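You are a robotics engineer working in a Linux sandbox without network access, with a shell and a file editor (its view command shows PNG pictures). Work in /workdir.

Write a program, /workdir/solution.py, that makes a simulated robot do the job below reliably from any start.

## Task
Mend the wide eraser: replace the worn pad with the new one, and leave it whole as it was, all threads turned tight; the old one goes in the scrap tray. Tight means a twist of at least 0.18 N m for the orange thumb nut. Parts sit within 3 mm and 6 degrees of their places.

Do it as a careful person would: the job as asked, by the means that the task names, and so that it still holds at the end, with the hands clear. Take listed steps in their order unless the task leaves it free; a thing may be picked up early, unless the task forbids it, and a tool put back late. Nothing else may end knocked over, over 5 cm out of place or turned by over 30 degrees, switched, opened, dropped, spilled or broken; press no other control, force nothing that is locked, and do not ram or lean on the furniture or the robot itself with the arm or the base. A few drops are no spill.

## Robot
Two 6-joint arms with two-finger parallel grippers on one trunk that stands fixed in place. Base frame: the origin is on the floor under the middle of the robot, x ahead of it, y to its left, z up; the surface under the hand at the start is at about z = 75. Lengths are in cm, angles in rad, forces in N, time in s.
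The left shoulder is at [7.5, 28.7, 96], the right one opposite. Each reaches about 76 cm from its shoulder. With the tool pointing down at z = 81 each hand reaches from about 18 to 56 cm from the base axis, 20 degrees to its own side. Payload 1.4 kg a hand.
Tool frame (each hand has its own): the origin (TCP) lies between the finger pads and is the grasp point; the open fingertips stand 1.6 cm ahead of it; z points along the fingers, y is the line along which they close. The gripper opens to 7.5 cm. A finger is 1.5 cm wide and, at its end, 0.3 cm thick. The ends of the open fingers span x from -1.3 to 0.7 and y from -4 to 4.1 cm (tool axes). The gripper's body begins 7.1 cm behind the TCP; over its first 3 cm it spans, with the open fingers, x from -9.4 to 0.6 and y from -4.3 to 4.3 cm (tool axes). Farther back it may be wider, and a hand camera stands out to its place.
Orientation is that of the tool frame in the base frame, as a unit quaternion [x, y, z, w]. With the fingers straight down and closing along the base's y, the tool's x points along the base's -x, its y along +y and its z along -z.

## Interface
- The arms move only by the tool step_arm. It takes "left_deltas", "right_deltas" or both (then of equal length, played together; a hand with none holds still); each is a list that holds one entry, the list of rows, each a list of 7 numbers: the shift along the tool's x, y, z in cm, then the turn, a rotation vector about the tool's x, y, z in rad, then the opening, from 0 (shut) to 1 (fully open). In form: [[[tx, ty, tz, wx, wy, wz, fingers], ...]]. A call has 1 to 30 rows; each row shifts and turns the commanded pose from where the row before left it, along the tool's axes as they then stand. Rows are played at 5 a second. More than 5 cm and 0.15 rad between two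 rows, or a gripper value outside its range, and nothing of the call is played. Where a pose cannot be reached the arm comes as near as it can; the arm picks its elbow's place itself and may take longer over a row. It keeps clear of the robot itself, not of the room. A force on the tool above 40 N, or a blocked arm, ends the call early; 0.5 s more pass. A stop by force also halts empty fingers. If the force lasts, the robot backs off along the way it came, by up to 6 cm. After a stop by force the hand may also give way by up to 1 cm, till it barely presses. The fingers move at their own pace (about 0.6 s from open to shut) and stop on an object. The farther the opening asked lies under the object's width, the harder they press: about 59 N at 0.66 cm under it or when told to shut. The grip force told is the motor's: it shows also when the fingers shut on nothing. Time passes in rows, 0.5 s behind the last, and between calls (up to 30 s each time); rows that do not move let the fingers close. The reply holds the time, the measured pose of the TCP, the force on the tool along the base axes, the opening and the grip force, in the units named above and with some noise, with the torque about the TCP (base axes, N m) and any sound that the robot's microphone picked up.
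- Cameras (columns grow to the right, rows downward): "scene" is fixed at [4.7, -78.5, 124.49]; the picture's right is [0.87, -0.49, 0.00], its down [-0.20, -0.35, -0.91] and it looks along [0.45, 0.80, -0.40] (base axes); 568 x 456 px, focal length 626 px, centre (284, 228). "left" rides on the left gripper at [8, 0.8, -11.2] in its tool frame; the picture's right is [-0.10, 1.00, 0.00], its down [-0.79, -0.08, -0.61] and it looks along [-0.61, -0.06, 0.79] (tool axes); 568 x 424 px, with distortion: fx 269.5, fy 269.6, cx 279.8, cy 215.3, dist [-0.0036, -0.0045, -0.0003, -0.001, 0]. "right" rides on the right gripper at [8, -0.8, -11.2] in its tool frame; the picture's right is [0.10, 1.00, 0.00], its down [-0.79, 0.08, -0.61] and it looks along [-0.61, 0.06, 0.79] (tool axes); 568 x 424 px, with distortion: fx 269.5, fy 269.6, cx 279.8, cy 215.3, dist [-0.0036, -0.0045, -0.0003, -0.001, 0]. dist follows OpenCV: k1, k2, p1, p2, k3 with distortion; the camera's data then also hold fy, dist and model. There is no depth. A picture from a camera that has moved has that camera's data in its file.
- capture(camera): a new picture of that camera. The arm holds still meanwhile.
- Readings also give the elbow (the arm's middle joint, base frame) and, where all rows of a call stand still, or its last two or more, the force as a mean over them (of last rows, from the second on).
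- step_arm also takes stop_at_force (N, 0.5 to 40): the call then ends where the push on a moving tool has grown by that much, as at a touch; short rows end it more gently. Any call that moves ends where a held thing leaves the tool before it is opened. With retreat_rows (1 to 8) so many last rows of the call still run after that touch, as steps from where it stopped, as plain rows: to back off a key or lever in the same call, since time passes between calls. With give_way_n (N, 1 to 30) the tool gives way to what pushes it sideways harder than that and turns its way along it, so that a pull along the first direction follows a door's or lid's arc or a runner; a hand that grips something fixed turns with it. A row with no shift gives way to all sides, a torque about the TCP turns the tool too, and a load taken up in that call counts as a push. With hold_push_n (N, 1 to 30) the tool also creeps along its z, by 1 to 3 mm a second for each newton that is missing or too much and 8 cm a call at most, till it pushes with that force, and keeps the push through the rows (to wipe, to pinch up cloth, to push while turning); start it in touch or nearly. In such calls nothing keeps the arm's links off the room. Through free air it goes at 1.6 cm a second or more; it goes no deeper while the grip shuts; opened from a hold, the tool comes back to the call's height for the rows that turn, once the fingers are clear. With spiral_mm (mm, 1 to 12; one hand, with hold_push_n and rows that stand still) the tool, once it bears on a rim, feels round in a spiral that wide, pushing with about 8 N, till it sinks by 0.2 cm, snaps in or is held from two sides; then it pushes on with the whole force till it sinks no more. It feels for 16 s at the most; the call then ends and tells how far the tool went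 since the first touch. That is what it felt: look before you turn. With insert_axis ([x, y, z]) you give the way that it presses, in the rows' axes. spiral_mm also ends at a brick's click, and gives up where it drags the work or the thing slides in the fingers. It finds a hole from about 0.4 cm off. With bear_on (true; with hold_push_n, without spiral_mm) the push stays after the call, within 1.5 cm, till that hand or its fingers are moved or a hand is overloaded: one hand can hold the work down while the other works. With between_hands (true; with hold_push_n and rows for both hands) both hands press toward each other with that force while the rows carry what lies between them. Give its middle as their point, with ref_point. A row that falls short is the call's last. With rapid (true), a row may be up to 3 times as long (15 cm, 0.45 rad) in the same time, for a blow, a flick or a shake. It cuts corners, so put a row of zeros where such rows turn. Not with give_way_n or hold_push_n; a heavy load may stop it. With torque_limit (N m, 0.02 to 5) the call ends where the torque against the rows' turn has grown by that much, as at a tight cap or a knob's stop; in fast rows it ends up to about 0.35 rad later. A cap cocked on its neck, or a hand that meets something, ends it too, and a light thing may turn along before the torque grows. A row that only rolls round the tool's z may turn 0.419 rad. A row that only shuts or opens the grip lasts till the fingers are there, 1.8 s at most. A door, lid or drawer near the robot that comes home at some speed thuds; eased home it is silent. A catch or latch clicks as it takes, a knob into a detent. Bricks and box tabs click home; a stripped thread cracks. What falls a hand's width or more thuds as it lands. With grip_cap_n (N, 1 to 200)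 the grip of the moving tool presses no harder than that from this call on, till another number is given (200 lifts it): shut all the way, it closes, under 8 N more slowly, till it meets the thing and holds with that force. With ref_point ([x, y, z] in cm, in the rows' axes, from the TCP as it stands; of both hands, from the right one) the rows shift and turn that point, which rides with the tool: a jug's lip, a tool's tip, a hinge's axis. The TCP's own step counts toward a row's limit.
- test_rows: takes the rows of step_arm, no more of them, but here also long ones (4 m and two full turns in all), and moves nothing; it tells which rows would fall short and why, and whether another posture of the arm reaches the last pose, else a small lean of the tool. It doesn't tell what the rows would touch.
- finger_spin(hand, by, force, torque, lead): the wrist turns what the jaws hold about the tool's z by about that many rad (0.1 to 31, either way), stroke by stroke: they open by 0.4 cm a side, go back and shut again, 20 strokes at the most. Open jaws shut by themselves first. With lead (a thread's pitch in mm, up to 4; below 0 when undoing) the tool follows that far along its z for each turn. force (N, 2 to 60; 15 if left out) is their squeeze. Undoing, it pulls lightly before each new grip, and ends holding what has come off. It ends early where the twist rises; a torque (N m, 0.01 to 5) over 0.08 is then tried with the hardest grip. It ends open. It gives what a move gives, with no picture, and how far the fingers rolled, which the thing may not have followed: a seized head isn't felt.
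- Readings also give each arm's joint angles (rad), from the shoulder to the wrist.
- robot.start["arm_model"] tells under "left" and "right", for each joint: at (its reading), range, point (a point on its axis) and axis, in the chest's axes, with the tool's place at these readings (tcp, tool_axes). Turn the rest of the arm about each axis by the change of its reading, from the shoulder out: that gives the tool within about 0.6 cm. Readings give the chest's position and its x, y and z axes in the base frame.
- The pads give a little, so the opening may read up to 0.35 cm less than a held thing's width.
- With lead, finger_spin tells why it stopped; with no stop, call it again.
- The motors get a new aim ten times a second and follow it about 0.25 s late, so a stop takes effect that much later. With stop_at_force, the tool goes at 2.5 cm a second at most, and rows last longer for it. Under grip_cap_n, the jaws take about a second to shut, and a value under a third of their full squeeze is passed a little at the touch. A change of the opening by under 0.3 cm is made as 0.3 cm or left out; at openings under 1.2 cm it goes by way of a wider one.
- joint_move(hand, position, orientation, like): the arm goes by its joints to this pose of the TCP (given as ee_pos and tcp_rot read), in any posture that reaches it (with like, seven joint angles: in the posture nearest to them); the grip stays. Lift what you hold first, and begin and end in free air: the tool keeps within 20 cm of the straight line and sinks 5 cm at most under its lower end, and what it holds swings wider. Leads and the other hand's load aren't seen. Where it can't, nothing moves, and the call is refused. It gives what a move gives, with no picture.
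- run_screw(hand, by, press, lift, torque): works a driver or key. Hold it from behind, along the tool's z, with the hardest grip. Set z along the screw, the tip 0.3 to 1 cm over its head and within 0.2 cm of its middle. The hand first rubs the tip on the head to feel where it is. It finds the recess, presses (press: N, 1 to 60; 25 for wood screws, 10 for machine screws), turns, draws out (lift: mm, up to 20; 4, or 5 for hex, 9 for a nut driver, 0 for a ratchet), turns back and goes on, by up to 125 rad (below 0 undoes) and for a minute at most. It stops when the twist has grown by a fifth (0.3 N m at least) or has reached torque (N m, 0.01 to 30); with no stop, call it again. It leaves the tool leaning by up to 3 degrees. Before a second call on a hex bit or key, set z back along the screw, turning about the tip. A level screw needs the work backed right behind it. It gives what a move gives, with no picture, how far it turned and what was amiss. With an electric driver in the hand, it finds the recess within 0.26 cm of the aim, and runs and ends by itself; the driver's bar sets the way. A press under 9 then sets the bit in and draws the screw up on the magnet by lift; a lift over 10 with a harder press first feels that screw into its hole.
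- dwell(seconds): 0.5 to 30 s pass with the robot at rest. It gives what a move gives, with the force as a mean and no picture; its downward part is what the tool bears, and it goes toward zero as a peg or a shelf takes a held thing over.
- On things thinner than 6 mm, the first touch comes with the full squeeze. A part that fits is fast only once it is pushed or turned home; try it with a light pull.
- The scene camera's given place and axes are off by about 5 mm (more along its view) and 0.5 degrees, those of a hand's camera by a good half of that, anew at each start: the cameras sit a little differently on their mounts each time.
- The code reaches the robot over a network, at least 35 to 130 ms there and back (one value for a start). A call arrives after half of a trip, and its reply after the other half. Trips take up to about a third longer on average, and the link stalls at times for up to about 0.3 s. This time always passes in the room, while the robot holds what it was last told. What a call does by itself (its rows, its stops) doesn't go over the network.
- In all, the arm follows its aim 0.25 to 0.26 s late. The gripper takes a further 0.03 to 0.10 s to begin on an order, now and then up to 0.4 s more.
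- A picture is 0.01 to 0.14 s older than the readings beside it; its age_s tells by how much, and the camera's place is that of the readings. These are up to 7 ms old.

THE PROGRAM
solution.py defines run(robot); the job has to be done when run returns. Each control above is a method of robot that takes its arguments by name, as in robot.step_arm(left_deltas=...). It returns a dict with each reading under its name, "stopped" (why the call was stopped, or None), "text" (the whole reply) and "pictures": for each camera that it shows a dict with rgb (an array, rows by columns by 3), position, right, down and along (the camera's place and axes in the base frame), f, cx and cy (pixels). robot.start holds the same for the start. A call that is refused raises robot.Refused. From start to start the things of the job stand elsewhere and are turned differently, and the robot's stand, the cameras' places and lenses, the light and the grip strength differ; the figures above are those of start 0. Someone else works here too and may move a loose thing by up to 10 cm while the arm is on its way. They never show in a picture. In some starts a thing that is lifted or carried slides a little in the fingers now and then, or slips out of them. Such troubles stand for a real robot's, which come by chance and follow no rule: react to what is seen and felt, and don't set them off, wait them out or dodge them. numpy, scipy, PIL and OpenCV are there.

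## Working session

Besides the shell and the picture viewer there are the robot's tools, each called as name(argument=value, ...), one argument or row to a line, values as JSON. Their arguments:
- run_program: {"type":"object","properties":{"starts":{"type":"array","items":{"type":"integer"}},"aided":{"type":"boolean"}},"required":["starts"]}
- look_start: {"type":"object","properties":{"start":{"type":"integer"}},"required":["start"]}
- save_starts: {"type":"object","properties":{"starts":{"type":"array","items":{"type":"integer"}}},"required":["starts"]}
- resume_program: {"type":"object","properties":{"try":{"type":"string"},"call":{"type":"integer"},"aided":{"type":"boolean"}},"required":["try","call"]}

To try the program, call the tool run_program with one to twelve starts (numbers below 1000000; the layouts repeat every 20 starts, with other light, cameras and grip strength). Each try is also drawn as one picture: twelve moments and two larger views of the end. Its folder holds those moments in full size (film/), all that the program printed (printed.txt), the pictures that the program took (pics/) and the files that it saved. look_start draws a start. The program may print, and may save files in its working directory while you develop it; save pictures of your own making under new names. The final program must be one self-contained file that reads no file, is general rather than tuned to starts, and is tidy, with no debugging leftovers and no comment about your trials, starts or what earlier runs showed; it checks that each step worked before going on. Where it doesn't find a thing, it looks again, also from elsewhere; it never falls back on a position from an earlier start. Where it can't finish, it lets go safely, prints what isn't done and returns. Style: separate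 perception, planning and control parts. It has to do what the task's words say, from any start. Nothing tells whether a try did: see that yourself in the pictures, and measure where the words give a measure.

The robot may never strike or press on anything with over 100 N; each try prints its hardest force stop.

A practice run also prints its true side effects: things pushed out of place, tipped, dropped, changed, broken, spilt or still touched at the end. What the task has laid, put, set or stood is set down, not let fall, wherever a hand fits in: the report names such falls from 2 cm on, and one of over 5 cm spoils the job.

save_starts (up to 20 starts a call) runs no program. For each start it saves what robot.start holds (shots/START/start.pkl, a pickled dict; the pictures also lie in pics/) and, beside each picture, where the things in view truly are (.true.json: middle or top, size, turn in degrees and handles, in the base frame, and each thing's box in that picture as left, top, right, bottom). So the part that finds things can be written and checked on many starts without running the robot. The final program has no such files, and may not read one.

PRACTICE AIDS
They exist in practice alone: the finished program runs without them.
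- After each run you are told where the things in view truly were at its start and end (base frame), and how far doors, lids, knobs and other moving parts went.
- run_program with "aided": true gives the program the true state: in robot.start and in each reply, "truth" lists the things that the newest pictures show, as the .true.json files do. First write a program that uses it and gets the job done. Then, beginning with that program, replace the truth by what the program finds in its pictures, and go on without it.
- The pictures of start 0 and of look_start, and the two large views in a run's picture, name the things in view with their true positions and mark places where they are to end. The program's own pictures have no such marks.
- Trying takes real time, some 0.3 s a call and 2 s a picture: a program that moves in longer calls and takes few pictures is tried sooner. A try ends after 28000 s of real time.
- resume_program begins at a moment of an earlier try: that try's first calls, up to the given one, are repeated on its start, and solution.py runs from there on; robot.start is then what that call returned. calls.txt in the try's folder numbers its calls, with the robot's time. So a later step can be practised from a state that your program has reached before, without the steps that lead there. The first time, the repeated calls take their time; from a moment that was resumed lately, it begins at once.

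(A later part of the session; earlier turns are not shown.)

run_program(
  starts=[122,123,124,125,126,127,128,129,130,131],
)

```text
start 122: the program ran to its end; ended at 1038 s after 638 calls; force stops 0; side effects: none; picture: runs/029_start122/film.png
truly, at the start (base frame, cm): wide eraser body middle [51.2, 15.6, 78.8], turned -99.0 degrees; outer felt pad middle [52.0, 20.2, 79.6], turned -99.0 degrees; new pad middle [36.5, 15.2, 77.4], turned -64.0 degrees; outer felt pad middle [50.4, 10.9, 79.6], turned -99.0 degrees; pad frame middle [51.2, 15.6, 78.9], turned -99.0 degrees; thick brass washer middle [52.8, 25.4, 79.7], turned -99.0 degrees; thick brass washer middle [49.6, 5.7, 79.7], turned -99.0 degrees; orange thumb nut middle [52.8, 25.4, 80.8], turned -99.0 degrees; orange thumb nut middle [49.6, 5.7, 80.8], turned -99.0 degrees; worn pad middle [51.2, 15.6, 79.6], turned -99.0 degrees; scrap tray top [46.7, -10.7, 76.3], turned 59.0 degrees; mending board middle [44.3, 7.1, 75.4], turned -87.0 degrees; scrap tray middle [46.7, -10.7, 77.4], turned 59.0 degrees
truly, at the end (base frame, cm): wide eraser body middle [50.4, 15.6, 78.8], turned -100.0 degrees; outer felt pad middle [51.2, 20.3, 79.6], turned -99.0 degrees; new pad middle [50.4, 15.6, 79.6], turned -100.0 degrees; outer felt pad middle [49.6, 11.0, 79.6], turned -100.0 degrees; pad frame middle [50.3, 15.7, 78.9], turned -100.0 degrees; thick brass washer middle [52.0, 25.5, 79.7], turned -129.0 degrees; thick brass washer middle [48.7, 5.8, 79.7], turned -84.0 degrees; orange thumb nut middle [52.1, 25.5, 80.8], turned -24.0 degrees; orange thumb nut middle [48.7, 5.8, 80.8], turned -42.0 degrees; worn pad middle [46.9, -10.8, 77.8], turned -61.0 degrees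; scrap tray top [46.7, -10.7, 76.3], turned 59.0 degrees; scrap tray middle [46.7, -10.7, 77.4], turned 59.0 degrees
The eraser is mended.

start 123: the program ran to its end; ended at 1021 s after 587 calls; force stops 0; side effects: none; picture: runs/029_start123/film.png
truly, at the start (base frame, cm): wide eraser body middle [40.1, 4.0, 78.8], turned -111.0 degrees; outer felt pad middle [41.7, 8.4, 79.6], turned -111.0 degrees; new pad middle [44.2, 28.7, 77.4], turned 165.0 degrees; outer felt pad middle [38.4, -0.4, 79.6], turned -111.0 degrees; pad frame middle [40.1, 4.0, 78.9], turned -111.0 degrees; thick brass washer middle [43.6, 13.3, 79.7], turned -111.0 degrees; thick brass washer middle [36.5, -5.3, 79.7], turned -111.0 degrees; orange thumb nut middle [43.6, 13.3, 80.8], turned -111.0 degrees; orange thumb nut middle [36.5, -5.3, 80.8], turned -111.0 degrees; worn pad middle [40.1, 4.0, 79.6], turned -111.0 degrees; scrap tray top [35.9, -17.6, 76.3], turned 160.0 degrees; scrap tray middle [35.9, -17.6, 77.4], turned 160.0 degrees; mending board middle [39.6, 1.1, 75.4], turned -103.0 degrees
truly, at the end (base frame, cm): wide eraser body middle [39.5, 4.1, 78.8], turned -111.0 degrees; outer felt pad middle [41.1, 8.6, 79.6], turned -111.0 degrees; new pad middle [39.5, 4.2, 79.6], turned 70.0 degrees; outer felt pad middle [37.8, -0.2, 79.6], turned -110.0 degrees; pad frame middle [39.5, 4.2, 78.9], turned -110.0 degrees; thick brass washer middle [42.9, 13.5, 79.7], turned -121.0 degrees; thick brass washer middle [36.0, -5.3, 79.7], turned -101.0 degrees; orange thumb nut middle [43.0, 13.5, 80.8], turned -20.0 degrees; orange thumb nut middle [36.0, -5.2, 80.8], turned -30.0 degrees; worn pad middle [36.2, -17.4, 77.8], turned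 -140.0 degrees; scrap tray top [35.9, -17.6, 76.3], turned 160.0 degrees; scrap tray middle [35.9, -17.6, 77.4], turned 160.0 degrees
While trying to put on the first washer: a thing lies elsewhere than was planned for.
The eraser is mended.

start 124: the program ran to its end; ended at 928 s after 592 calls; force stops 0; side effects: none; picture: runs/029_start124/film.png
truly, at the start (base frame, cm): wide eraser body middle [40.4, 9.3, 78.8], turned -102.0 degrees; outer felt pad middle [41.4, 13.9, 79.6], turned -102.0 degrees; new pad middle [30.8, 14.9, 77.4], turned -17.0 degrees; outer felt pad middle [39.4, 4.7, 79.6], turned -102.0 degrees; pad frame middle [40.4, 9.3, 78.9], turned -102.0 degrees; thick brass washer middle [42.5, 19.1, 79.7], turned -102.0 degrees; thick brass washer middle [38.2, -0.5, 79.7], turned -102.0 degrees; orange thumb nut middle [42.5, 19.1, 80.8], turned -102.0 degrees; orange thumb nut middle [38.2, -0.5, 80.8], turned -102.0 degrees; worn pad middle [40.4, 9.3, 79.6], turned -102.0 degrees; scrap tray top [34.7, -22.8, 76.3], turned -97.0 degrees; scrap tray middle [34.7, -22.8, 77.4], turned -97.0 degrees; mending board middle [35.3, 4.4, 75.4], turned -97.0 degrees
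truly, at the end (base frame, cm): wide eraser body middle [40.7, 8.9, 78.8], turned -98.0 degrees; outer felt pad middle [41.3, 13.6, 79.6], turned -98.0 degrees; new pad middle [40.7, 8.9, 79.6], turned -98.0 degrees; outer felt pad middle [40.0, 4.3, 79.6], turned -99.0 degrees; pad frame middle [40.7, 9.0, 78.9], turned -98.0 degrees; thick brass washer middle [42.1, 18.8, 79.7], turned -142.0 degrees; thick brass washer middle [39.2, -0.9, 79.7], turned -112.0 degrees; orange thumb nut middle [42.1, 18.8, 80.8], turned 0.0 degrees; orange thumb nut middle [39.2, -1.0, 80.8], turned -16.0 degrees; worn pad middle [35.4, -22.7, 77.8], turned -158.0 degrees; scrap tray top [34.7, -22.8, 76.3], turned -97.0 degrees; scrap tray middle [34.7, -22.8, 77.4], turned -97.0 degrees; mending board middle [35.3, 4.4, 75.4], turned -98.0 degrees
The eraser is mended.

start 125: the program ran to its end; ended at 1029 s after 643 calls; force stops 1, the hardest at 40 N; side effects: none; picture: runs/029_start125/film.png
truly, at the start (base frame, cm): wide eraser body middle [43.3, -7.0, 78.8], turned -93.0 degrees; outer felt pad middle [43.6, -2.3, 79.6], turned -93.0 degrees; new pad middle [30.3, -7.3, 77.4], turned -80.0 degrees; outer felt pad middle [43.1, -11.7, 79.6], turned -93.0 degrees; pad frame middle [43.3, -7.0, 78.9], turned -93.0 degrees; thick brass washer middle [43.8, 3.0, 79.7], turned -93.0 degrees; thick brass washer middle [42.8, -17.0, 79.7], turned -93.0 degrees; orange thumb nut middle [43.8, 3.0, 80.8], turned -93.0 degrees; orange thumb nut middle [42.8, -17.0, 80.8], turned -93.0 degrees; worn pad middle [43.3, -7.0, 79.6], turned -93.0 degrees; scrap tray top [33.6, -35.0, 76.3], turned -102.0 degrees; scrap tray middle [33.6, -35.0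, 77.4], turned -102.0 degrees; mending board middle [36.3, -8.0, 75.4], turned -102.0 degrees
truly, at the end (base frame, cm): wide eraser body middle [43.6, -7.3, 78.8], turned -102.0 degrees; outer felt pad middle [44.6, -2.7, 79.6], turned -102.0 degrees; new pad middle [43.6, -7.3, 79.6], turned -102.0 degrees; outer felt pad middle [42.6, -11.9, 79.6], turned -102.0 degrees; pad frame middle [43.7, -7.3, 78.9], turned -102.0 degrees; thick brass washer middle [45.6, 2.5, 79.7], turned -87.0 degrees; thick brass washer middle [41.6, -17.1, 79.7], turned -57.0 degrees; orange thumb nut middle [45.6, 2.5, 80.8], turned 64.0 degrees; orange thumb nut middle [41.6, -17.1, 80.8], turned -35.0 degrees; worn pad middle [33.7, -35.0, 77.8], turned 168.0 degrees; scrap tray top [33.6, -35.0, 76.3], turned -102.0 degrees; scrap tray middle [33.6, -35.0, 77.4], turned -102.0 degrees; mending board middle [36.2, -8.0, 75.4], turned -102.0 degrees
While trying to tighten the second nut: the right hand was stopped: stopped in row 2 (right hand): the force on the tool passed its limit at 40 N (the readings are from after the stop); the commanded pose is now the measured one.
The eraser is mended.

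start 126: the program ran to its end; ended at 952 s after 575 calls; force stops 0; side effects: none; picture: runs/029_start126/film.png
truly, at the start (base frame, cm): wide eraser body middle [41.4, 7.7, 78.8], turned -124.0 degrees; outer felt pad middle [44.1, 11.6, 79.6], turned -124.0 degrees; new pad middle [34.5, 34.3, 77.4], turned 144.0 degrees; outer felt pad middle [38.8, 3.9, 79.6], turned -124.0 degrees; pad frame middle [41.4, 7.7, 78.9], turned -124.0 degrees; thick brass washer middle [47.1, 16.0, 79.7], turned -124.0 degrees; thick brass washer middle [35.8, -0.5, 79.7], turned -124.0 degrees; orange thumb nut middle [47.1, 16.0, 80.8], turned -124.0 degrees; orange thumb nut middle [35.8, -0.5, 80.8], turned -124.0 degrees; worn pad middle [41.4, 7.7, 79.6], turned -124.0 degrees; scrap tray top [46.0, -14.0, 76.3], turned -83.0 degrees; mending board middle [39.8, 12.5, 75.4], turned -83.0 degrees; scrap tray middle [46.0, -14.0, 77.4], turned -83.0 degrees
truly, at the end (base frame, cm): wide eraser body middle [42.2, 7.5, 78.8], turned -121.0 degrees; outer felt pad middle [44.6, 11.6, 79.6], turned -121.0 degrees; new pad middle [42.2, 7.6, 79.6], turned 59.0 degrees; outer felt pad middle [39.7, 3.5, 79.6], turned -121.0 degrees; pad frame middle [42.2, 7.5, 78.9], turned -121.0 degrees; thick brass washer middle [47.4, 16.0, 79.7], turned -137.0 degrees; thick brass washer middle [37.0, -0.9, 79.7], turned -151.0 degrees; orange thumb nut middle [47.4, 16.1, 80.8], turned -29.0 degrees; orange thumb nut middle [37.0, -1.0, 80.8], turned -59.0 degrees; worn pad middle [46.6, -13.8, 77.8], turned -143.0 degrees; scrap tray top [46.0, -14.0, 76.3], turned -83.0 degrees; mending board middle [39.8, 12.5, 75.4], turned -83.0 degrees; scrap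 tray middle [46.0, -14.0, 77.4], turned -83.0 degrees
The eraser is mended.

start 127: the program ran to its end; ended at 996 s after 610 calls; force stops 0; side effects: none; picture: runs/029_start127/film.png
truly, at the start (base frame, cm): wide eraser body middle [26.0, 14.4, 78.8], turned -109.0 degrees; outer felt pad middle [27.5, 18.8, 79.6], turned -109.0 degrees; new pad middle [21.4, 37.1, 77.4], turned 1.0 degrees; outer felt pad middle [24.5, 10.0, 79.6], turned -109.0 degrees; pad frame middle [26.0, 14.4, 78.9], turned -109.0 degrees; thick brass washer middle [29.2, 23.9, 79.7], turned -109.0 degrees; thick brass washer middle [22.8, 4.9, 79.7], turned -109.0 degrees; orange thumb nut middle [29.2, 23.9, 80.8], turned -109.0 degrees; orange thumb nut middle [22.8, 4.9, 80.8], turned -109.0 degrees; worn pad middle [26.0, 14.4, 79.6], turned -109.0 degrees; scrap tray top [40.6, -9.5, 76.3], turned -77.0 degrees; scrap tray middle [40.6, -9.5, 77.4], turned -77.0 degrees; mending board middle [31.4, 16.1, 75.4], turned -77.0 degrees; eraser leaflet middle [60.2, 31.1, 88.3], turned -87.0 degrees
truly, at the end (base frame, cm): wide eraser body middle [25.5, 14.3, 78.8], turned -110.0 degrees; outer felt pad middle [27.1, 18.7, 79.6], turned -110.0 degrees; new pad middle [25.5, 14.3, 79.6], turned -110.0 degrees; outer felt pad middle [23.8, 9.8, 79.6], turned -110.0 degrees; pad frame middle [25.5, 14.3, 78.9], turned -110.0 degrees; thick brass washer middle [28.9, 23.7, 79.7], turned -139.0 degrees; thick brass washer middle [22.0, 4.9, 79.7], turned -110.0 degrees; orange thumb nut middle [28.9, 23.7, 80.8], turned -11.0 degrees; orange thumb nut middle [22.1, 4.9, 80.8], turned -23.0 degrees; worn pad middle [40.7, -9.4, 77.8], turned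 -137.0 degrees; scrap tray top [40.6, -9.5, 76.3], turned -77.0 degrees; mending board middle [31.4, 16.1, 75.4], turned -77.0 degrees; eraser leaflet middle [60.2, 31.1, 88.3], turned -87.0 degrees; scrap tray middle [40.6, -9.5, 77.4], turned -77.0 degrees; small whiteboard middle [37.9, 73.1, 75.4], turned -74.0 degrees
The eraser is mended.

start 128: the program ran to its end; ended at 1162 s after 723 calls; force stops 0; side effects: none; picture: runs/029_start128/film.png
truly, at the start (base frame, cm): wide eraser body middle [48.6, -7.8, 78.8], turned -77.0 degrees; outer felt pad middle [47.5, -3.2, 79.6], turned -77.0 degrees; new pad middle [36.4, 21.0, 77.4], turned -156.0 degrees; outer felt pad middle [49.7, -12.4, 79.6], turned -77.0 degrees; pad frame middle [48.6, -7.8, 78.9], turned -77.0 degrees; thick brass washer middle [46.3, 2.0, 79.7], turned -77.0 degrees; thick brass washer middle [50.9, -17.5, 79.7], turned -77.0 degrees; orange thumb nut middle [46.3, 2.0, 80.8], turned -77.0 degrees; orange thumb nut middle [50.9, -17.5, 80.8], turned -77.0 degrees; worn pad middle [48.6, -7.8, 79.6], turned -77.0 degrees; scrap tray top [44.0, -34.0, 76.3], turned -90.0 degrees; scrap tray middle [44.0, -34.0, 77.4], turned -90.0 degrees; mending board middle [41.0, -6.9, 75.4], turned -90.0 degrees
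truly, at the end (base frame, cm): wide eraser body middle [48.1, -7.2, 78.8], turned -77.0 degrees; outer felt pad middle [47.0, -2.7, 79.6], turned -77.0 degrees; new pad middle [48.1, -7.2, 79.6], turned -76.0 degrees; outer felt pad middle [49.2, -11.8, 79.6], turned -76.0 degrees; pad frame middle [48.1, -7.3, 78.9], turned -77.0 degrees; thick brass washer middle [45.8, 2.4, 79.7], turned -17.0 degrees; thick brass washer middle [50.5, -17.0, 79.7], turned -73.0 degrees; orange thumb nut middle [45.8, 2.5, 80.8], turned 12.0 degrees; orange thumb nut middle [50.4, -17.0, 80.8], turned -17.0 degrees; worn pad middle [44.2, -33.9, 77.8], turned -180.0 degrees; scrap tray top [43.9, -33.9, 76.3], turned -90.0 degrees; scrap tray middle [43.9, -33.9, 77.4], turned -90.0 degrees; mending board middle [41.0, -6.9, 75.4], turned -90.0 degrees
While trying to seat the new pad: the new pad is not where it was.
The eraser is mended.

start 129: the program ran to its end; ended at 1188 s after 788 calls; force stops 0; side effects: none; picture: runs/029_start129/film.png
truly, at the start (base frame, cm): wide eraser body middle [47.2, -6.1, 78.8], turned -128.0 degrees; outer felt pad middle [50.1, -2.4, 79.6], turned -128.0 degrees; new pad middle [61.8, 19.7, 77.4], turned -87.0 degrees; outer felt pad middle [44.3, -9.8, 79.6], turned -128.0 degrees; pad frame middle [47.2, -6.1, 78.9], turned -128.0 degrees; thick brass washer middle [53.4, 1.8, 79.7], turned -128.0 degrees; thick brass washer middle [41.1, -14.0, 79.7], turned -128.0 degrees; orange thumb nut middle [53.4, 1.8, 80.8], turned -128.0 degrees; orange thumb nut middle [41.1, -14.0, 80.8], turned -128.0 degrees; worn pad middle [47.2, -6.1, 79.6], turned -128.0 degrees; scrap tray top [45.7, -34.3, 76.3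], turned -98.0 degrees; scrap tray middle [45.7, -34.3, 77.4], turned -98.0 degrees; mending board middle [46.7, -7.2, 75.4], turned -98.0 degrees
truly, at the end (base frame, cm): wide eraser body middle [46.7, -6.5, 78.8], turned -127.0 degrees; outer felt pad middle [49.5, -2.7, 79.6], turned -127.0 degrees; new pad middle [46.7, -6.5, 79.6], turned -127.0 degrees; outer felt pad middle [43.8, -10.2, 79.6], turned -127.0 degrees; pad frame middle [46.6, -6.5, 78.9], turned -127.0 degrees; thick brass washer middle [52.7, 1.5, 79.7], turned -127.0 degrees; thick brass washer middle [40.6, -14.4, 79.7], turned -112.0 degrees; orange thumb nut middle [52.7, 1.5, 80.8], turned -26.0 degrees; orange thumb nut middle [40.6, -14.5, 80.8], turned -61.0 degrees; worn pad middle [46.3, -34.5, 77.8], turned 172.0 degrees; scrap tray top [45.7, -34.3, 76.3], turned -98.0 degrees; scrap tray middle [45.7, -34.3, 77.4], turned -98.0 degrees
The eraser is mended.

start 130: the program ran to its end; ended at 1111 s after 729 calls; force stops 0; side effects: none; picture: runs/029_start130/film.png
truly, at the start (base frame, cm): wide eraser body middle [44.7, 8.5, 78.8], turned -54.0 degrees; outer felt pad middle [41.9, 12.3, 79.6], turned -54.0 degrees; new pad middle [35.7, 39.3, 77.4], turned -103.0 degrees; outer felt pad middle [47.5, 4.7, 79.6], turned -54.0 degrees; pad frame middle [44.7, 8.5, 78.9], turned -54.0 degrees; thick brass washer middle [38.7, 16.6, 79.7], turned -54.0 degrees; thick brass washer middle [50.6, 0.5, 79.7], turned -54.0 degrees; orange thumb nut middle [38.7, 16.6, 80.8], turned -54.0 degrees; orange thumb nut middle [50.6, 0.5, 80.8], turned -54.0 degrees; worn pad middle [44.7, 8.5, 79.6], turned -54.0 degrees; scrap tray top [46.1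, -15.0, 76.3], turned -85.0 degrees; mending board middle [40.7, 11.6, 75.4], turned -85.0 degrees; scrap tray middle [46.1, -15.0, 77.4], turned -85.0 degrees; eraser leaflet middle [68.0, 23.3, 88.3], turned -85.0 degrees
truly, at the end (base frame, cm): wide eraser body middle [43.6, 8.5, 78.8], turned -48.0 degrees; outer felt pad middle [40.5, 12.0, 79.6], turned -49.0 degrees; new pad middle [43.6, 8.5, 79.6], turned 132.0 degrees; outer felt pad middle [46.8, 5.0, 79.6], turned -48.0 degrees; pad frame middle [43.6, 8.5, 78.9], turned -48.0 degrees; thick brass washer middle [37.0, 16.1, 79.7], turned -48.0 degrees; thick brass washer middle [50.3, 1.1, 79.7], turned -64.0 degrees; orange thumb nut middle [37.0, 16.0, 80.8], turned 21.0 degrees; orange thumb nut middle [50.3, 1.0, 80.8], turned 21.0 degrees; worn pad middle [46.3, -15.4, 77.8], turned -55.0 degrees; scrap tray top [46.1, -15.1, 76.3], turned -85.0 degrees; mending board middle [40.7, 11.6, 75.4], turned -85.0 degrees; scrap tray middle [46.1, -15.1, 77.4], turned -85.0 degrees
The eraser is mended.

start 131: the program ran to its end; ended at 1058 s after 727 calls; force stops 0; side effects: none; picture: runs/029_start131/film.png
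truly, at the start (base frame, cm): wide eraser body middle [51.5, -15.9, 78.8], turned -95.0 degrees; outer felt pad middle [51.9, -11.3, 79.6], turned -95.0 degrees; new pad middle [43.8, 4.0, 77.4], turned -54.0 degrees; outer felt pad middle [51.0, -20.6, 79.6], turned -95.0 degrees; pad frame middle [51.5, -15.9, 78.9], turned -95.0 degrees; thick brass washer middle [52.4, -6.0, 79.7], turned -95.0 degrees; thick brass washer middle [50.5, -25.9, 79.7], turned -95.0 degrees; orange thumb nut middle [52.4, -6.0, 80.8], turned -95.0 degrees; orange thumb nut middle [50.5, -25.9, 80.8], turned -95.0 degrees; worn pad middle [51.5, -15.9, 79.6], turned -95.0 degrees; scrap tray top [40.6, -41.5, 76.3], turned -104.0 degrees; scrap tray middle [40.6, -41.5, 77.4], turned -104.0 degrees; mending board middle [44.0, -14.5, 75.4], turned -104.0 degrees
truly, at the end (base frame, cm): wide eraser body middle [51.7, -16.5, 78.8], turned -98.0 degrees; outer felt pad middle [52.3, -11.8, 79.6], turned -98.0 degrees; new pad middle [51.6, -16.4, 79.6], turned -98.0 degrees; outer felt pad middle [51.0, -21.1, 79.6], turned -98.0 degrees; pad frame middle [51.6, -16.5, 78.9], turned -98.0 degrees; thick brass washer middle [53.1, -6.6, 79.7], turned -158.0 degrees; thick brass washer middle [50.3, -26.3, 79.7], turned -98.0 degrees; orange thumb nut middle [53.1, -6.6, 80.8], turned 28.0 degrees; orange thumb nut middle [50.2, -26.4, 80.8], turned -9.0 degrees; worn pad middle [40.8, -41.7, 77.8], turned 166.0 degrees; scrap tray top [40.6, -41.5, 76.3], turned -104.0 degrees; scrap tray middle [40.6, -41.5, 77.4], turned -104.0 degrees; mending board middle [44.0, -14.5, 75.4], turned -104.0 degrees
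The eraser is mended.
```

```bash
cd /workdir; md5sum solution.py runs/029_start125/solution.py; cd runs/029_start125; awk '{printf "%s:%s%s ", $1, $2, substr($4,1,1)} END {print ""}' calls.txt | tr ' ' '\n' | sed -n '300,500p' | tr '\n' ' '; echo; ls pics | grep png | sort -n | sed -n '125,215p' | tr '\n' ' '
```

```text
3ad71f3153cadee947d64ec69731d62e  solution.py
3ad71f3153cadee947d64ec69731d62e  runs/029_start125/solution.py
300:521.6s 301:523.2s 302:524.8s 303:524.9c 304:528.9s 305:531.7s 306:531.8c 307:532.9s 308:534.3s 309:534.4c 310:543.9s 311:543.9t 312:544.0t 313:547.9s 314:548.0c 315:550.7s 316:550.7c 317:553.4s 318:553.4c 319:555.8s 320:555.9c 321:560.3s 322:560.4c 323:563.1s 324:564.6s 325:566.2s 326:567.8s 327:567.8c 328:570.3s 329:571.8s 330:571.9c 331:574.4s 332:576.0s 333:577.5s 334:579.1s 335:579.1c 336:581.6s 337:581.6c 338:583.4s 339:585.0s 340:585.0c 341:587.4s 342:589.9s 343:590.0c 344:594.2s 345:595.5s 346:595.6c 347:600.0s 348:600.1t 349:600.1t 350:605.5s 351:605.5c 352:608.2s 353:609.8s 354:609.8c 355:612.5s 356:612.5c 357:615.6s 358:615.7c 359:619.6s 360:619.7c 361:621.5s 362:623.1s 363:623.1c 364:624.8s 365:624.8c 366:627.0s 367:629.4s 368:629.5c 369:630.6s 370:632.0s 371:632.1c 372:632.2t 373:632.3t 374:634.6s 375:634.7c 376:637.4s 377:638.9s 378:639.0c 379:642.2s 380:642.2c 381:644.5s 382:644.6c 383:648.8s 384:648.8c 385:650.7s 386:652.2s 387:652.3c 388:654.5s 389:656.1s 390:656.1c 391:657.1s 392:658.5s 393:658.5c 394:659.1t 395:659.2t 396:662.0s 397:662.1c 398:666.1s 399:666.2c 400:670.2s 401:670.3c 402:670.9t 403:671.0t 404:677.5s 405:678.9s 406:679.0c 407:681.4s 408:683.0s 409:683.0c 410:686.6s 411:691.2s 412:691.3c 413:695.1s 414:699.3s 415:699.3c 416:703.1s 417:707.2s 418:707.3c 419:711.0s 420:715.2s 421:715.2c 422:719.0s 423:723.1s 424:723.2c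 425:726.9s 426:731.1s 427:731.2c 428:735.0s 429:739.1s 430:739.2c 431:742.9s 432:747.1s 433:747.1c 434:748.5s 435:749.8s 436:750.8s 437:751.7s 438:752.7s 439:753.8s 440:754.8s 441:755.7s 442:756.8s 443:757.7s 444:758.7s 445:759.7s 446:760.7s 447:761.8s 448:762.7s 449:763.7s 450:764.7s 451:765.6s 452:766.6s 453:767.6s 454:768.6s 455:769.6s 456:771.1s 457:775.3s 458:775.4c 459:776.7s 460:778.0s 461:779.0s 462:780.0s 463:781.0s 464:781.9s 465:782.9s 466:783.8s 467:784.8s 468:785.8s 469:786.7s 470:787.7s 471:788.7s 472:789.9s 473:790.4t 474:790.5t 475:791.5s 476:796.5s 477:796.5c 478:800.6s 479:800.6c 480:804.7s 481:804.7c 482:805.5t 483:805.5t 484:812.1s 485:813.5s 486:813.5c 487:815.6s 488:817.2s 489:817.2c 490:818.3s 491:819.6s 492:820.6s 493:821.6s 494:821.6c 495:822.5s 496:822.5c 497:823.4s 498:823.4c 499:824.3s 500:824.3c 
412_right.png 415_right.png 419_right.png 423_right.png 425_right.png 427_right.png 429_right.png 432_right.png 435_right.png 438_right.png 442_right.png 444_right.png 446_right.png 452_right.png 455_right.png 458_right.png 461_right.png 464_right.png 468_right.png 471_right.png 474_right.png 477_right.png 480_right.png 506_right.png 526_right.png 528_right.png 530_right.png 535_right.png 538_right.png 543_right.png 545_right.png 547_right.png 549_right.png 551_right.png 553_right.png 555_right.png 559_right.png 565_left.png 570_left.png 572_left.png 574_left.png 576_left.png 578_left.png 583_left.png 586_left.png 589_left.png 593_left.png 595_left.png 597_left.png 603_left.png 605_left.png 608_left.png 611_left.png 614_left.png 617_left.png 620_left.png 624_left.png 627_left.png 630_left.png 633_left.png 659_left.png 675_left.png 677_left.png 679_left.png 681_left.png 683_left.png 688_left.png 692_right.png 695_right.png 
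```

View /workdir/runs/029_start125/film.png

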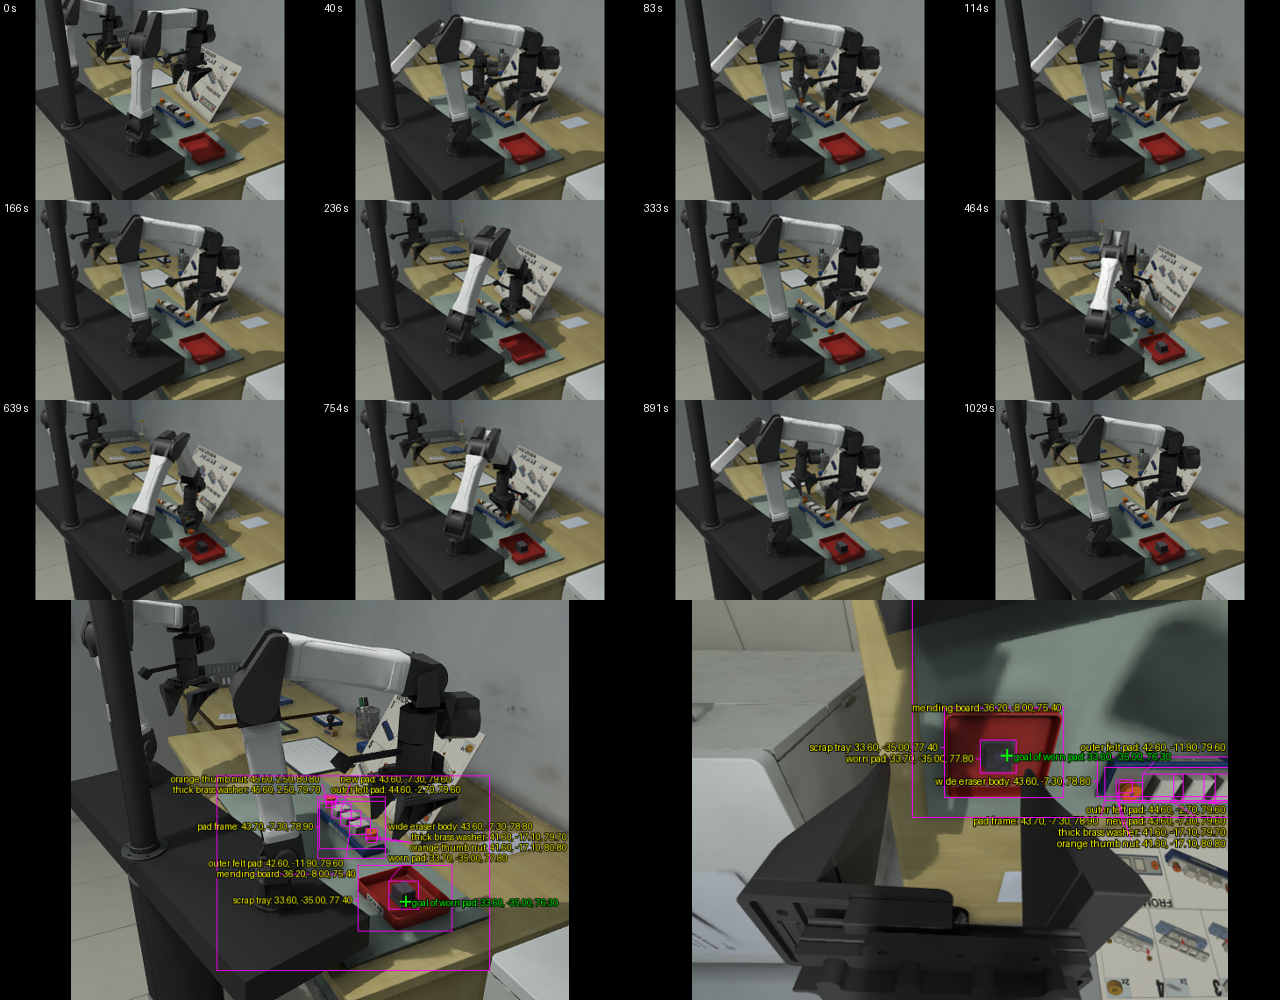

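run_program(
  starts=[132,133,134,135,136,137,138,139,140,141],
)

```text
start 132: the program ran to its end; ended at 996 s after 617 calls; force stops 0; side effects: none; picture: runs/030_start132/film.png
truly, at the start (base frame, cm): wide eraser body middle [45.5, 2.1, 78.8], turned -84.0 degrees; outer felt pad middle [45.0, 6.8, 79.6], turned -84.0 degrees; new pad middle [38.3, 20.7, 77.4], turned 72.0 degrees; outer felt pad middle [46.0, -2.6, 79.6], turned -84.0 degrees; pad frame middle [45.5, 2.1, 78.9], turned -84.0 degrees; thick brass washer middle [44.4, 12.0, 79.7], turned -84.0 degrees; thick brass washer middle [46.6, -7.8, 79.7], turned -84.0 degrees; orange thumb nut middle [44.4, 12.0, 80.8], turned -84.0 degrees; orange thumb nut middle [46.6, -7.8, 80.8], turned -84.0 degrees; worn pad middle [45.5, 2.1, 79.6], turned -84.0 degrees; scrap tray top [49.2, -23.4, 76.3], turned -88.0 degrees; mending board middle [45.2, 3.5, 75.4], turned -88.0 degrees; scrap tray middle [49.2, -23.4, 77.4], turned -88.0 degrees
truly, at the end (base frame, cm): wide eraser body middle [45.4, 2.1, 78.8], turned -81.0 degrees; outer felt pad middle [44.6, 6.7, 79.6], turned -80.0 degrees; new pad middle [45.3, 2.1, 79.6], turned 100.0 degrees; outer felt pad middle [46.1, -2.5, 79.6], turned -81.0 degrees; pad frame middle [45.4, 2.0, 78.9], turned -80.0 degrees; thick brass washer middle [43.7, 12.0, 79.7], turned 160.0 degrees; thick brass washer middle [47.0, -7.8, 79.7], turned -95.0 degrees; orange thumb nut middle [43.8, 12.0, 80.8], turned -22.0 degrees; orange thumb nut middle [47.0, -7.8, 80.8], turned -21.0 degrees; worn pad middle [49.6, -23.4, 77.8], turned -178.0 degrees; scrap tray top [49.2, -23.4, 76.3], turned -88.0 degrees; scrap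 tray middle [49.2, -23.4, 77.4], turned -88.0 degrees
The eraser is mended.

start 133: the program ran to its end; ended at 997 s after 608 calls; force stops 0; side effects: none; picture: runs/030_start133/film.png
truly, at the start (base frame, cm): wide eraser body middle [35.3, 10.1, 78.8], turned -81.0 degrees; outer felt pad middle [34.6, 14.7, 79.6], turned -81.0 degrees; new pad middle [43.9, 9.5, 77.4], turned 74.0 degrees; outer felt pad middle [36.0, 5.5, 79.6], turned -81.0 degrees; pad frame middle [35.3, 10.1, 78.9], turned -81.0 degrees; thick brass washer middle [33.8, 20.0, 79.7], turned -81.0 degrees; thick brass washer middle [36.8, 0.2, 79.7], turned -81.0 degrees; orange thumb nut middle [33.8, 20.0, 80.8], turned -81.0 degrees; orange thumb nut middle [36.8, 0.2, 80.8], turned -81.0 degrees; worn pad middle [35.3, 10.1, 79.6], turned -81.0 degrees; scrap tray top [43.4, -21.8, 76.3], turned -80.0 degrees; mending board middle [35.8, 4.3, 75.4], turned -80.0 degrees; scrap tray middle [43.4, -21.8, 77.4], turned -80.0 degrees; eraser leaflet middle [63.6, 22.7, 88.3], turned -75.0 degrees
truly, at the end (base frame, cm): wide eraser body middle [35.5, 9.6, 78.8], turned -79.0 degrees; outer felt pad middle [34.6, 14.2, 79.6], turned -79.0 degrees; new pad middle [35.5, 9.6, 79.6], turned -79.0 degrees; outer felt pad middle [36.4, 5.0, 79.6], turned -78.0 degrees; pad frame middle [35.5, 9.6, 78.9], turned -79.0 degrees; thick brass washer middle [37.5, -0.2, 79.7], turned -94.0 degrees; orange thumb nut middle [33.5, 19.4, 80.8], turned -27.0 degrees; orange thumb nut middle [37.5, -0.2, 80.8], turned 48.0 degrees; worn pad middle [44.9, -21.9, 77.8], turned -170.0 degrees; scrap tray top [43.4, -21.8, 76.3], turned -80.0 degrees; scrap tray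 middle [43.4, -21.8, 77.4], turned -80.0 degrees; small whiteboard middle [45.9, 62.0, 75.4], turned -77.0 degrees; mending board middle [35.8, 4.3, 75.4], turned -80.0 degrees
The eraser is mended.

start 134: the program ran to its end; ended at 958 s after 598 calls; force stops 0; side effects: none; picture: runs/030_start134/film.png
truly, at the start (base frame, cm): wide eraser body middle [29.2, 5.9, 78.8], turned -103.0 degrees; outer felt pad middle [30.3, 10.5, 79.6], turned -103.0 degrees; new pad middle [40.6, 24.7, 77.4], turned -81.0 degrees; outer felt pad middle [28.2, 1.3, 79.6], turned -103.0 degrees; pad frame middle [29.2, 5.9, 78.9], turned -103.0 degrees; thick brass washer middle [31.5, 15.6, 79.7], turned -103.0 degrees; thick brass washer middle [26.9, -3.8, 79.7], turned -103.0 degrees; orange thumb nut middle [31.5, 15.6, 80.8], turned -103.0 degrees; orange thumb nut middle [26.9, -3.8, 80.8], turned -103.0 degrees; worn pad middle [29.2, 5.9, 79.6], turned -103.0 degrees; scrap tray top [31.9, -23.2, 76.3], turned -99.0 degrees; mending board middle [33.0, 3.9, 75.4], turned -99.0 degrees; scrap tray middle [31.9, -23.2, 77.4], turned -99.0 degrees; eraser leaflet middle [64.5, 10.4, 88.3], turned -104.0 degrees
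truly, at the end (base frame, cm): wide eraser body middle [28.7, 5.6, 78.8], turned -101.0 degrees; outer felt pad middle [29.5, 10.2, 79.6], turned -101.0 degrees; new pad middle [28.7, 5.6, 79.6], turned -101.0 degrees; outer felt pad middle [27.8, 0.9, 79.6], turned -101.0 degrees; pad frame middle [28.7, 5.6, 78.9], turned -100.0 degrees; thick brass washer middle [30.5, 15.4, 79.7], turned 5.0 degrees; thick brass washer middle [26.8, -4.2, 79.7], turned -70.0 degrees; orange thumb nut middle [30.6, 15.4, 80.8], turned -7.0 degrees; orange thumb nut middle [26.8, -4.2, 80.8], turned -22.0 degrees; worn pad middle [32.2, -23.0, 77.8], turned -159.0 degrees; scrap tray top [31.9, -23.2, 76.3], turned -99.0 degrees; scrap tray middle [31.9, -23.2, 77.4], turned -99.0 degrees; mending board middle [33.0, 3.9, 75.4], turned -99.0 degrees
The eraser is mended.

start 135: the program ran to its end; ended at 985 s after 594 calls; force stops 0; side effects: none; picture: runs/030_start135/film.png
truly, at the start (base frame, cm): wide eraser body middle [40.3, -6.2, 78.8], turned -36.0 degrees; outer felt pad middle [36.5, -3.4, 79.6], turned -36.0 degrees; new pad middle [40.2, 13.0, 77.4], turned -88.0 degrees; outer felt pad middle [44.1, -9.0, 79.6], turned -36.0 degrees; pad frame middle [40.3, -6.2, 78.9], turned -36.0 degrees; thick brass washer middle [32.2, -0.3, 79.7], turned -36.0 degrees; thick brass washer middle [48.3, -12.2, 79.7], turned -36.0 degrees; orange thumb nut middle [32.2, -0.3, 80.8], turned -36.0 degrees; orange thumb nut middle [48.3, -12.2, 80.8], turned -36.0 degrees; worn pad middle [40.3, -6.2, 79.6], turned -36.0 degrees; scrap tray top [47.6, -25.9, 76.3], turned -77.0 degrees; scrap tray middle [47.6, -25.9, 77.4], turned -77.0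 degrees; mending board middle [38.7, -0.2, 75.4], turned -77.0 degrees
truly, at the end (base frame, cm): wide eraser body middle [39.8, -6.9, 78.8], turned -34.0 degrees; outer felt pad middle [35.9, -4.3, 79.6], turned -34.0 degrees; new pad middle [39.8, -6.9, 79.6], turned -34.0 degrees; outer felt pad middle [43.7, -9.5, 79.6], turned -34.0 degrees; pad frame middle [39.8, -6.9, 78.9], turned -34.0 degrees; thick brass washer middle [31.6, -1.4, 79.7], turned -35.0 degrees; thick brass washer middle [48.1, -12.5, 79.7], turned -34.0 degrees; orange thumb nut middle [31.5, -1.3, 80.8], turned 8.0 degrees; orange thumb nut middle [48.1, -12.5, 80.8], turned 39.0 degrees; worn pad middle [47.9, -25.9, 77.8], turned 13.0 degrees; scrap tray top [47.6, -25.9, 76.3], turned -77.0 degrees; scrap tray middle [47.6, -25.9, 77.4], turned -77.0 degrees; small whiteboard middle [47.7, 57.8, 75.4], turned -75.0 degrees
While trying to put on the first nut: the nut is not where it was.
The eraser is mended.

start 136: the program ran to its end; ended at 634 s after 364 calls; force stops 0; side effects: none; picture: runs/030_start136/film.png
truly, at the start (base frame, cm): wide eraser body middle [27.9, 20.2, 78.8], turned -39.0 degrees; outer felt pad middle [24.3, 23.1, 79.6], turned -39.0 degrees; new pad middle [32.5, 41.1, 77.4], turned 69.0 degrees; outer felt pad middle [31.6, 17.2, 79.6], turned -39.0 degrees; pad frame middle [27.9, 20.2, 78.9], turned -39.0 degrees; thick brass washer middle [20.1, 26.5, 79.7], turned -39.0 degrees; thick brass washer middle [35.7, 13.9, 79.7], turned -39.0 degrees; orange thumb nut middle [20.1, 26.5, 80.8], turned -39.0 degrees; orange thumb nut middle [35.7, 13.9, 80.8], turned -39.0 degrees; worn pad middle [27.9, 20.2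, 79.6], turned -39.0 degrees; scrap tray top [38.8, 1.0, 76.3], turned 13.0 degrees; mending board middle [31.2, 10.8, 75.4], turned -78.0 degrees; scrap tray middle [38.8, 1.0, 77.4], turned 13.0 degrees; eraser leaflet middle [57.9, 23.9, 88.3], turned -76.0 degrees; small whiteboard middle [38.6, 67.8, 75.4], turned -75.0 degrees
truly, at the end (base frame, cm): wide eraser body middle [27.7, 20.2, 78.8], turned -38.0 degrees; outer felt pad middle [24.0, 23.1, 79.6], turned -39.0 degrees; new pad middle [27.7, 20.2, 79.6], turned -38.0 degrees; outer felt pad middle [31.4, 17.3, 79.6], turned -39.0 degrees; pad frame middle [27.8, 20.2, 78.9], turned -39.0 degrees; thick brass washer middle [17.0, 18.1, 76.3], turned -40.0 degrees; orange thumb nut middle [26.1, 10.5, 76.6], turned 46.0 degrees; orange thumb nut middle [25.7, 4.0, 76.6], turned 2.0 degrees; worn pad middle [38.9, 1.0, 77.8], turned -47.0 degrees; scrap tray top [38.8, 1.0, 76.3], turned 13.0 degrees; mending board middle [31.2, 10.8, 75.4], turned -78.0 degrees; small whiteboard middle [38.6, 67.8, 75.4], turned -75.0 degrees; eraser leaflet middle [57.9, 23.9, 88.3], turned -76.0 degrees
While trying to put on the first washer: a thing lies elsewhere than was planned for.
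While trying to put on the first washer: no hand can bring the washer to its place.
While trying to put on the first washer: no hand can bring the washer to its place.
While trying to put on the first washer: no hand can bring the washer to its place.
While trying to put on the first washer: no hand can bring the washer to its place.
While trying to put on the first washer: no hand can bring the washer to its place.
While trying to put on the first washer: no hand can bring the washer to its place.
Not done: put on the first washer; put on the second washer; put on the second nut; tighten the second nut; put on the first nut; tighten the first nut; check the mended eraser

start 137: the program ran to its end; ended at 930 s after 596 calls; force stops 0; side effects: none; picture: runs/030_start137/film.png
truly, at the start (base frame, cm): wide eraser body middle [39.9, 11.5, 78.8], turned -46.0 degrees; outer felt pad middle [36.6, 14.9, 79.6], turned -46.0 degrees; new pad middle [36.3, 29.7, 77.4], turned 123.0 degrees; outer felt pad middle [43.1, 8.1, 79.6], turned -46.0 degrees; pad frame middle [39.9, 11.5, 78.9], turned -46.0 degrees; thick brass washer middle [32.9, 18.7, 79.7], turned -46.0 degrees; thick brass washer middle [46.8, 4.3, 79.7], turned -46.0 degrees; orange thumb nut middle [32.9, 18.7, 80.8], turned -46.0 degrees; orange thumb nut middle [46.8, 4.3, 80.8], turned -46.0 degrees; worn pad middle [39.9, 11.5, 79.6], turned -46.0 degrees; scrap tray top [50.2, -14.2, 76.3], turned -75.0 degrees; mending board middle [40.5, 11.2, 75.4], turned -75.0 degrees; scrap tray middle [50.2, -14.2, 77.4], turned -75.0 degrees
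truly, at the end (base frame, cm): wide eraser body middle [39.0, 11.3, 78.8], turned -37.0 degrees; outer felt pad middle [35.3, 14.1, 79.6], turned -37.0 degrees; new pad middle [39.1, 11.3, 79.6], turned 143.0 degrees; outer felt pad middle [42.8, 8.5, 79.6], turned -37.0 degrees; pad frame middle [39.1, 11.3, 78.9], turned -37.0 degrees; thick brass washer middle [31.1, 17.4, 79.7], turned -38.0 degrees; thick brass washer middle [47.0, 5.3, 79.7], turned -52.0 degrees; orange thumb nut middle [31.0, 17.3, 80.8], turned 8.0 degrees; orange thumb nut middle [47.0, 5.3, 80.8], turned 39.0 degrees; worn pad middle [50.5, -14.7, 77.8], turned -45.0 degrees; scrap tray top [50.2, -14.2, 76.3], turned -75.0 degrees; mending board middle [40.5, 11.2, 75.4], turned -75.0 degrees; scrap tray middle [50.2, -14.2, 77.4], turned -75.0 degrees; small whiteboard middle [45.7, 68.3, 75.4], turned -72.0 degrees
The eraser is mended.

start 138: the program ran to its end; ended at 976 s after 610 calls; force stops 0; side effects: none; picture: runs/030_start138/film.png
truly, at the start (base frame, cm): wide eraser body middle [40.9, 6.3, 78.8], turned -66.0 degrees; outer felt pad middle [39.0, 10.6, 79.6], turned -66.0 degrees; new pad middle [48.5, 24.1, 77.4], turned 138.0 degrees; outer felt pad middle [42.8, 2.0, 79.6], turned -66.0 degrees; pad frame middle [40.9, 6.3, 78.9], turned -66.0 degrees; thick brass washer middle [36.9, 15.5, 79.7], turned -66.0 degrees; thick brass washer middle [44.9, -2.8, 79.7], turned -66.0 degrees; orange thumb nut middle [36.9, 15.5, 80.8], turned -66.0 degrees; orange thumb nut middle [44.9, -2.8, 80.8], turned -66.0 degrees; worn pad middle [40.9, 6.3, 79.6], turned -66.0 degrees; scrap tray top [46.5, -14.6, 76.3], turned -79.0 degrees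; mending board middle [38.5, 11.3, 75.4], turned -79.0 degrees; scrap tray middle [46.5, -14.6, 77.4], turned -79.0 degrees; eraser leaflet middle [67.8, 26.4, 88.3], turned -67.0 degrees
truly, at the end (base frame, cm): wide eraser body middle [40.6, 5.2, 78.8], turned -65.0 degrees; outer felt pad middle [38.6, 9.5, 79.6], turned -66.0 degrees; new pad middle [40.6, 5.2, 79.6], turned 114.0 degrees; outer felt pad middle [42.5, 1.0, 79.6], turned -66.0 degrees; pad frame middle [40.6, 5.2, 78.9], turned -65.0 degrees; thick brass washer middle [36.4, 14.3, 79.7], turned -80.0 degrees; thick brass washer middle [44.8, -3.9, 79.7], turned -66.0 degrees; orange thumb nut middle [36.4, 14.3, 80.8], turned -9.0 degrees; orange thumb nut middle [44.8, -3.8, 80.8], turned 128.0 degrees; worn pad middle [46.6, -14.5, 77.8], turned 11.0 degrees; scrap tray top [46.5, -14.6, 76.3], turned -79.0 degrees; mending board middle [38.5, 11.3, 75.4], turned -79.0 degrees; scrap tray middle [46.5, -14.6, 77.4], turned -79.0 degrees
The eraser is mended.

start 139: the program ran to its end; ended at 921 s after 587 calls; force stops 0; side effects: none; picture: runs/030_start139/film.png
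truly, at the start (base frame, cm): wide eraser body middle [44.6, 14.1, 78.8], turned -103.0 degrees; outer felt pad middle [45.7, 18.7, 79.6], turned -103.0 degrees; new pad middle [29.5, 26.4, 77.4], turned -142.0 degrees; outer felt pad middle [43.5, 9.6, 79.6], turned -103.0 degrees; pad frame middle [44.6, 14.1, 78.9], turned -103.0 degrees; thick brass washer middle [46.9, 23.9, 79.7], turned -103.0 degrees; thick brass washer middle [42.3, 4.4, 79.7], turned -103.0 degrees; orange thumb nut middle [46.9, 23.9, 80.8], turned -103.0 degrees; orange thumb nut middle [42.3, 4.4, 80.8], turned -103.0 degrees; worn pad middle [44.6, 14.1, 79.6], turned -103.0 degrees; scrap tray top [48.6, -8.4, 76.3], turned 169.0 degrees; mending board middle [41.5, 6.5, 75.4], turned -79.0 degrees; scrap tray middle [48.6, -8.4, 77.4], turned 169.0 degrees; eraser leaflet middle [67.8, 23.2, 88.3], turned -79.0 degrees
truly, at the end (base frame, cm): wide eraser body middle [44.2, 14.4, 78.8], turned -103.0 degrees; outer felt pad middle [45.2, 19.0, 79.6], turned -103.0 degrees; new pad middle [44.2, 14.4, 79.6], turned -103.0 degrees; outer felt pad middle [43.2, 9.8, 79.6], turned -103.0 degrees; pad frame middle [44.2, 14.4, 78.9], turned -102.0 degrees; thick brass washer middle [46.3, 24.2, 79.7], turned -103.0 degrees; thick brass washer middle [42.0, 4.6, 79.7], turned -102.0 degrees; orange thumb nut middle [46.4, 24.1, 80.8], turned -58.0 degrees; orange thumb nut middle [42.0, 4.6, 80.8], turned -36.0 degrees; worn pad middle [49.1, -8.7, 77.8], turned -41.0 degrees; scrap tray top [48.6, -8.5, 76.3], turned 169.0 degrees; mending board middle [41.5, 6.5, 75.4], turned -79.0 degrees
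While trying to take off the frame: the frame slipped out of the fingers.
The eraser is mended.

start 140: the program ran to its end; ended at 1065 s after 632 calls; force stops 0; side effects: none; picture: runs/030_start140/film.png
truly, at the start (base frame, cm): wide eraser body middle [48.4, -2.6, 78.8], turned -91.0 degrees; outer felt pad middle [48.5, 2.1, 79.6], turned -91.0 degrees; new pad middle [39.2, 27.4, 77.4], turned 36.0 degrees; outer felt pad middle [48.3, -7.3, 79.6], turned -91.0 degrees; pad frame middle [48.4, -2.6, 78.9], turned -91.0 degrees; thick brass washer middle [48.5, 7.4, 79.7], turned -91.0 degrees; thick brass washer middle [48.3, -12.6, 79.7], turned -91.0 degrees; orange thumb nut middle [48.5, 7.4, 80.8], turned -91.0 degrees; orange thumb nut middle [48.3, -12.6, 80.8], turned -91.0 degrees; worn pad middle [48.4, -2.6, 79.6], turned -91.0 degrees; scrap tray top [44.2, -29.9, 76.3], turned -85.0 degrees; scrap tray middle [44.2, -29.9, 77.4], turned -85.0 degrees; mending board middle [39.0, -3.2, 75.4], turned -85.0 degrees; small whiteboard middle [54.8, 55.7, 75.4], turned -82.0 degrees; plus key middle [44.4, 79.0, 76.6], slid to -0.0 (shut 0.0, open 0.2)
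truly, at the end (base frame, cm): wide eraser body middle [47.6, -3.2, 78.8], turned -87.0 degrees; outer felt pad middle [47.4, 1.5, 79.6], turned -87.0 degrees; new pad middle [47.7, -3.2, 79.6], turned -87.0 degrees; outer felt pad middle [47.9, -7.9, 79.6], turned -86.0 degrees; pad frame middle [47.7, -3.2, 78.9], turned -87.0 degrees; thick brass washer middle [47.1, 6.8, 79.7], turned -88.0 degrees; thick brass washer middle [48.3, -13.1, 79.7], turned -86.0 degrees; orange thumb nut middle [47.1, 6.8, 80.8], turned -29.0 degrees; orange thumb nut middle [48.2, -13.2, 80.8], turned 22.0 degrees; worn pad middle [44.6, -30.0, 77.8], turned -176.0 degrees; scrap tray top [44.1, -29.8, 76.3], turned -85.0 degrees; scrap tray middle [44.1, -29.8, 77.4], turned -85.0 degrees; small whiteboard middle [54.8, 55.7, 75.4], turned -82.0 degrees
truly, parts that move: plus key slides from 0 (shut) to 2 (open) mm: -0 at the start, -0 to -0 on the way, -0 at the end
The eraser is mended.

start 141: the program ran to its end; ended at 946 s after 601 calls; force stops 0; side effects: none; picture: runs/030_start141/film.png
truly, at the start (base frame, cm): wide eraser body middle [28.6, -10.1, 78.8], turned -102.0 degrees; outer felt pad middle [29.6, -5.5, 79.6], turned -102.0 degrees; new pad middle [37.0, 8.2, 77.4], turned 112.0 degrees; outer felt pad middle [27.7, -14.7, 79.6], turned -102.0 degrees; pad frame middle [28.6, -10.1, 78.9], turned -102.0 degrees; thick brass washer middle [30.7, -0.3, 79.7], turned -102.0 degrees; thick brass washer middle [26.6, -19.9, 79.7], turned -102.0 degrees; orange thumb nut middle [30.7, -0.3, 80.8], turned -102.0 degrees; orange thumb nut middle [26.6, -19.9, 80.8], turned -102.0 degrees; worn pad middle [28.6, -10.1,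 79.6], turned -102.0 degrees; scrap tray top [26.5, -37.0, 76.3], turned -132.0 degrees; scrap tray middle [26.5, -37.0, 77.4], turned -132.0 degrees; mending board middle [28.4, -17.1, 75.4], turned -125.0 degrees; eraser leaflet middle [63.8, -26.6, 88.3], turned -141.0 degrees; folded paper middle [50.0, -55.2, 75.1], its own corners [[47.0, -48.5, 75.0], [42.8, -54.3, 75.2], [52.7, -61.8, 75.2], [57.1, -55.6, 75.0]], 39% lying open
truly, at the end (base frame, cm): wide eraser body middle [28.4, -10.5, 78.8], turned -109.0 degrees; outer felt pad middle [29.9, -6.0, 79.6], turned -109.0 degrees; new pad middle [28.4, -10.5, 79.6], turned 71.0 degrees; outer felt pad middle [26.9, -14.9, 79.6], turned -109.0 degrees; pad frame middle [28.4, -10.4, 78.9], turned -108.0 degrees; thick brass washer middle [31.6, -0.9, 79.7], turned -94.0 degrees; thick brass washer middle [25.2, -19.9, 79.7], turned -108.0 degrees; orange thumb nut middle [31.6, -1.0, 80.8], turned -34.0 degrees; orange thumb nut middle [25.2, -19.9, 80.8], turned -42.0 degrees; worn pad middle [26.8, -37.0, 77.8], turned 168.0 degrees; scrap tray top [26.5, -37.0, 76.3], turned -132.0 degrees; scrap tray middle [26.5, -37.0, 77.4], turned -132.0 degrees; mending board middle [28.4, -17.1, 75.4], turned -125.0 degrees; folded paper middle [50.0, -55.2, 75.1], its own corners [[47.0, -48.5, 75.0], [42.8, -54.3, 75.2], [52.7, -61.8, 75.2], [57.1, -55.6, 75.0]], 39% lying open
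The eraser is mended.
```

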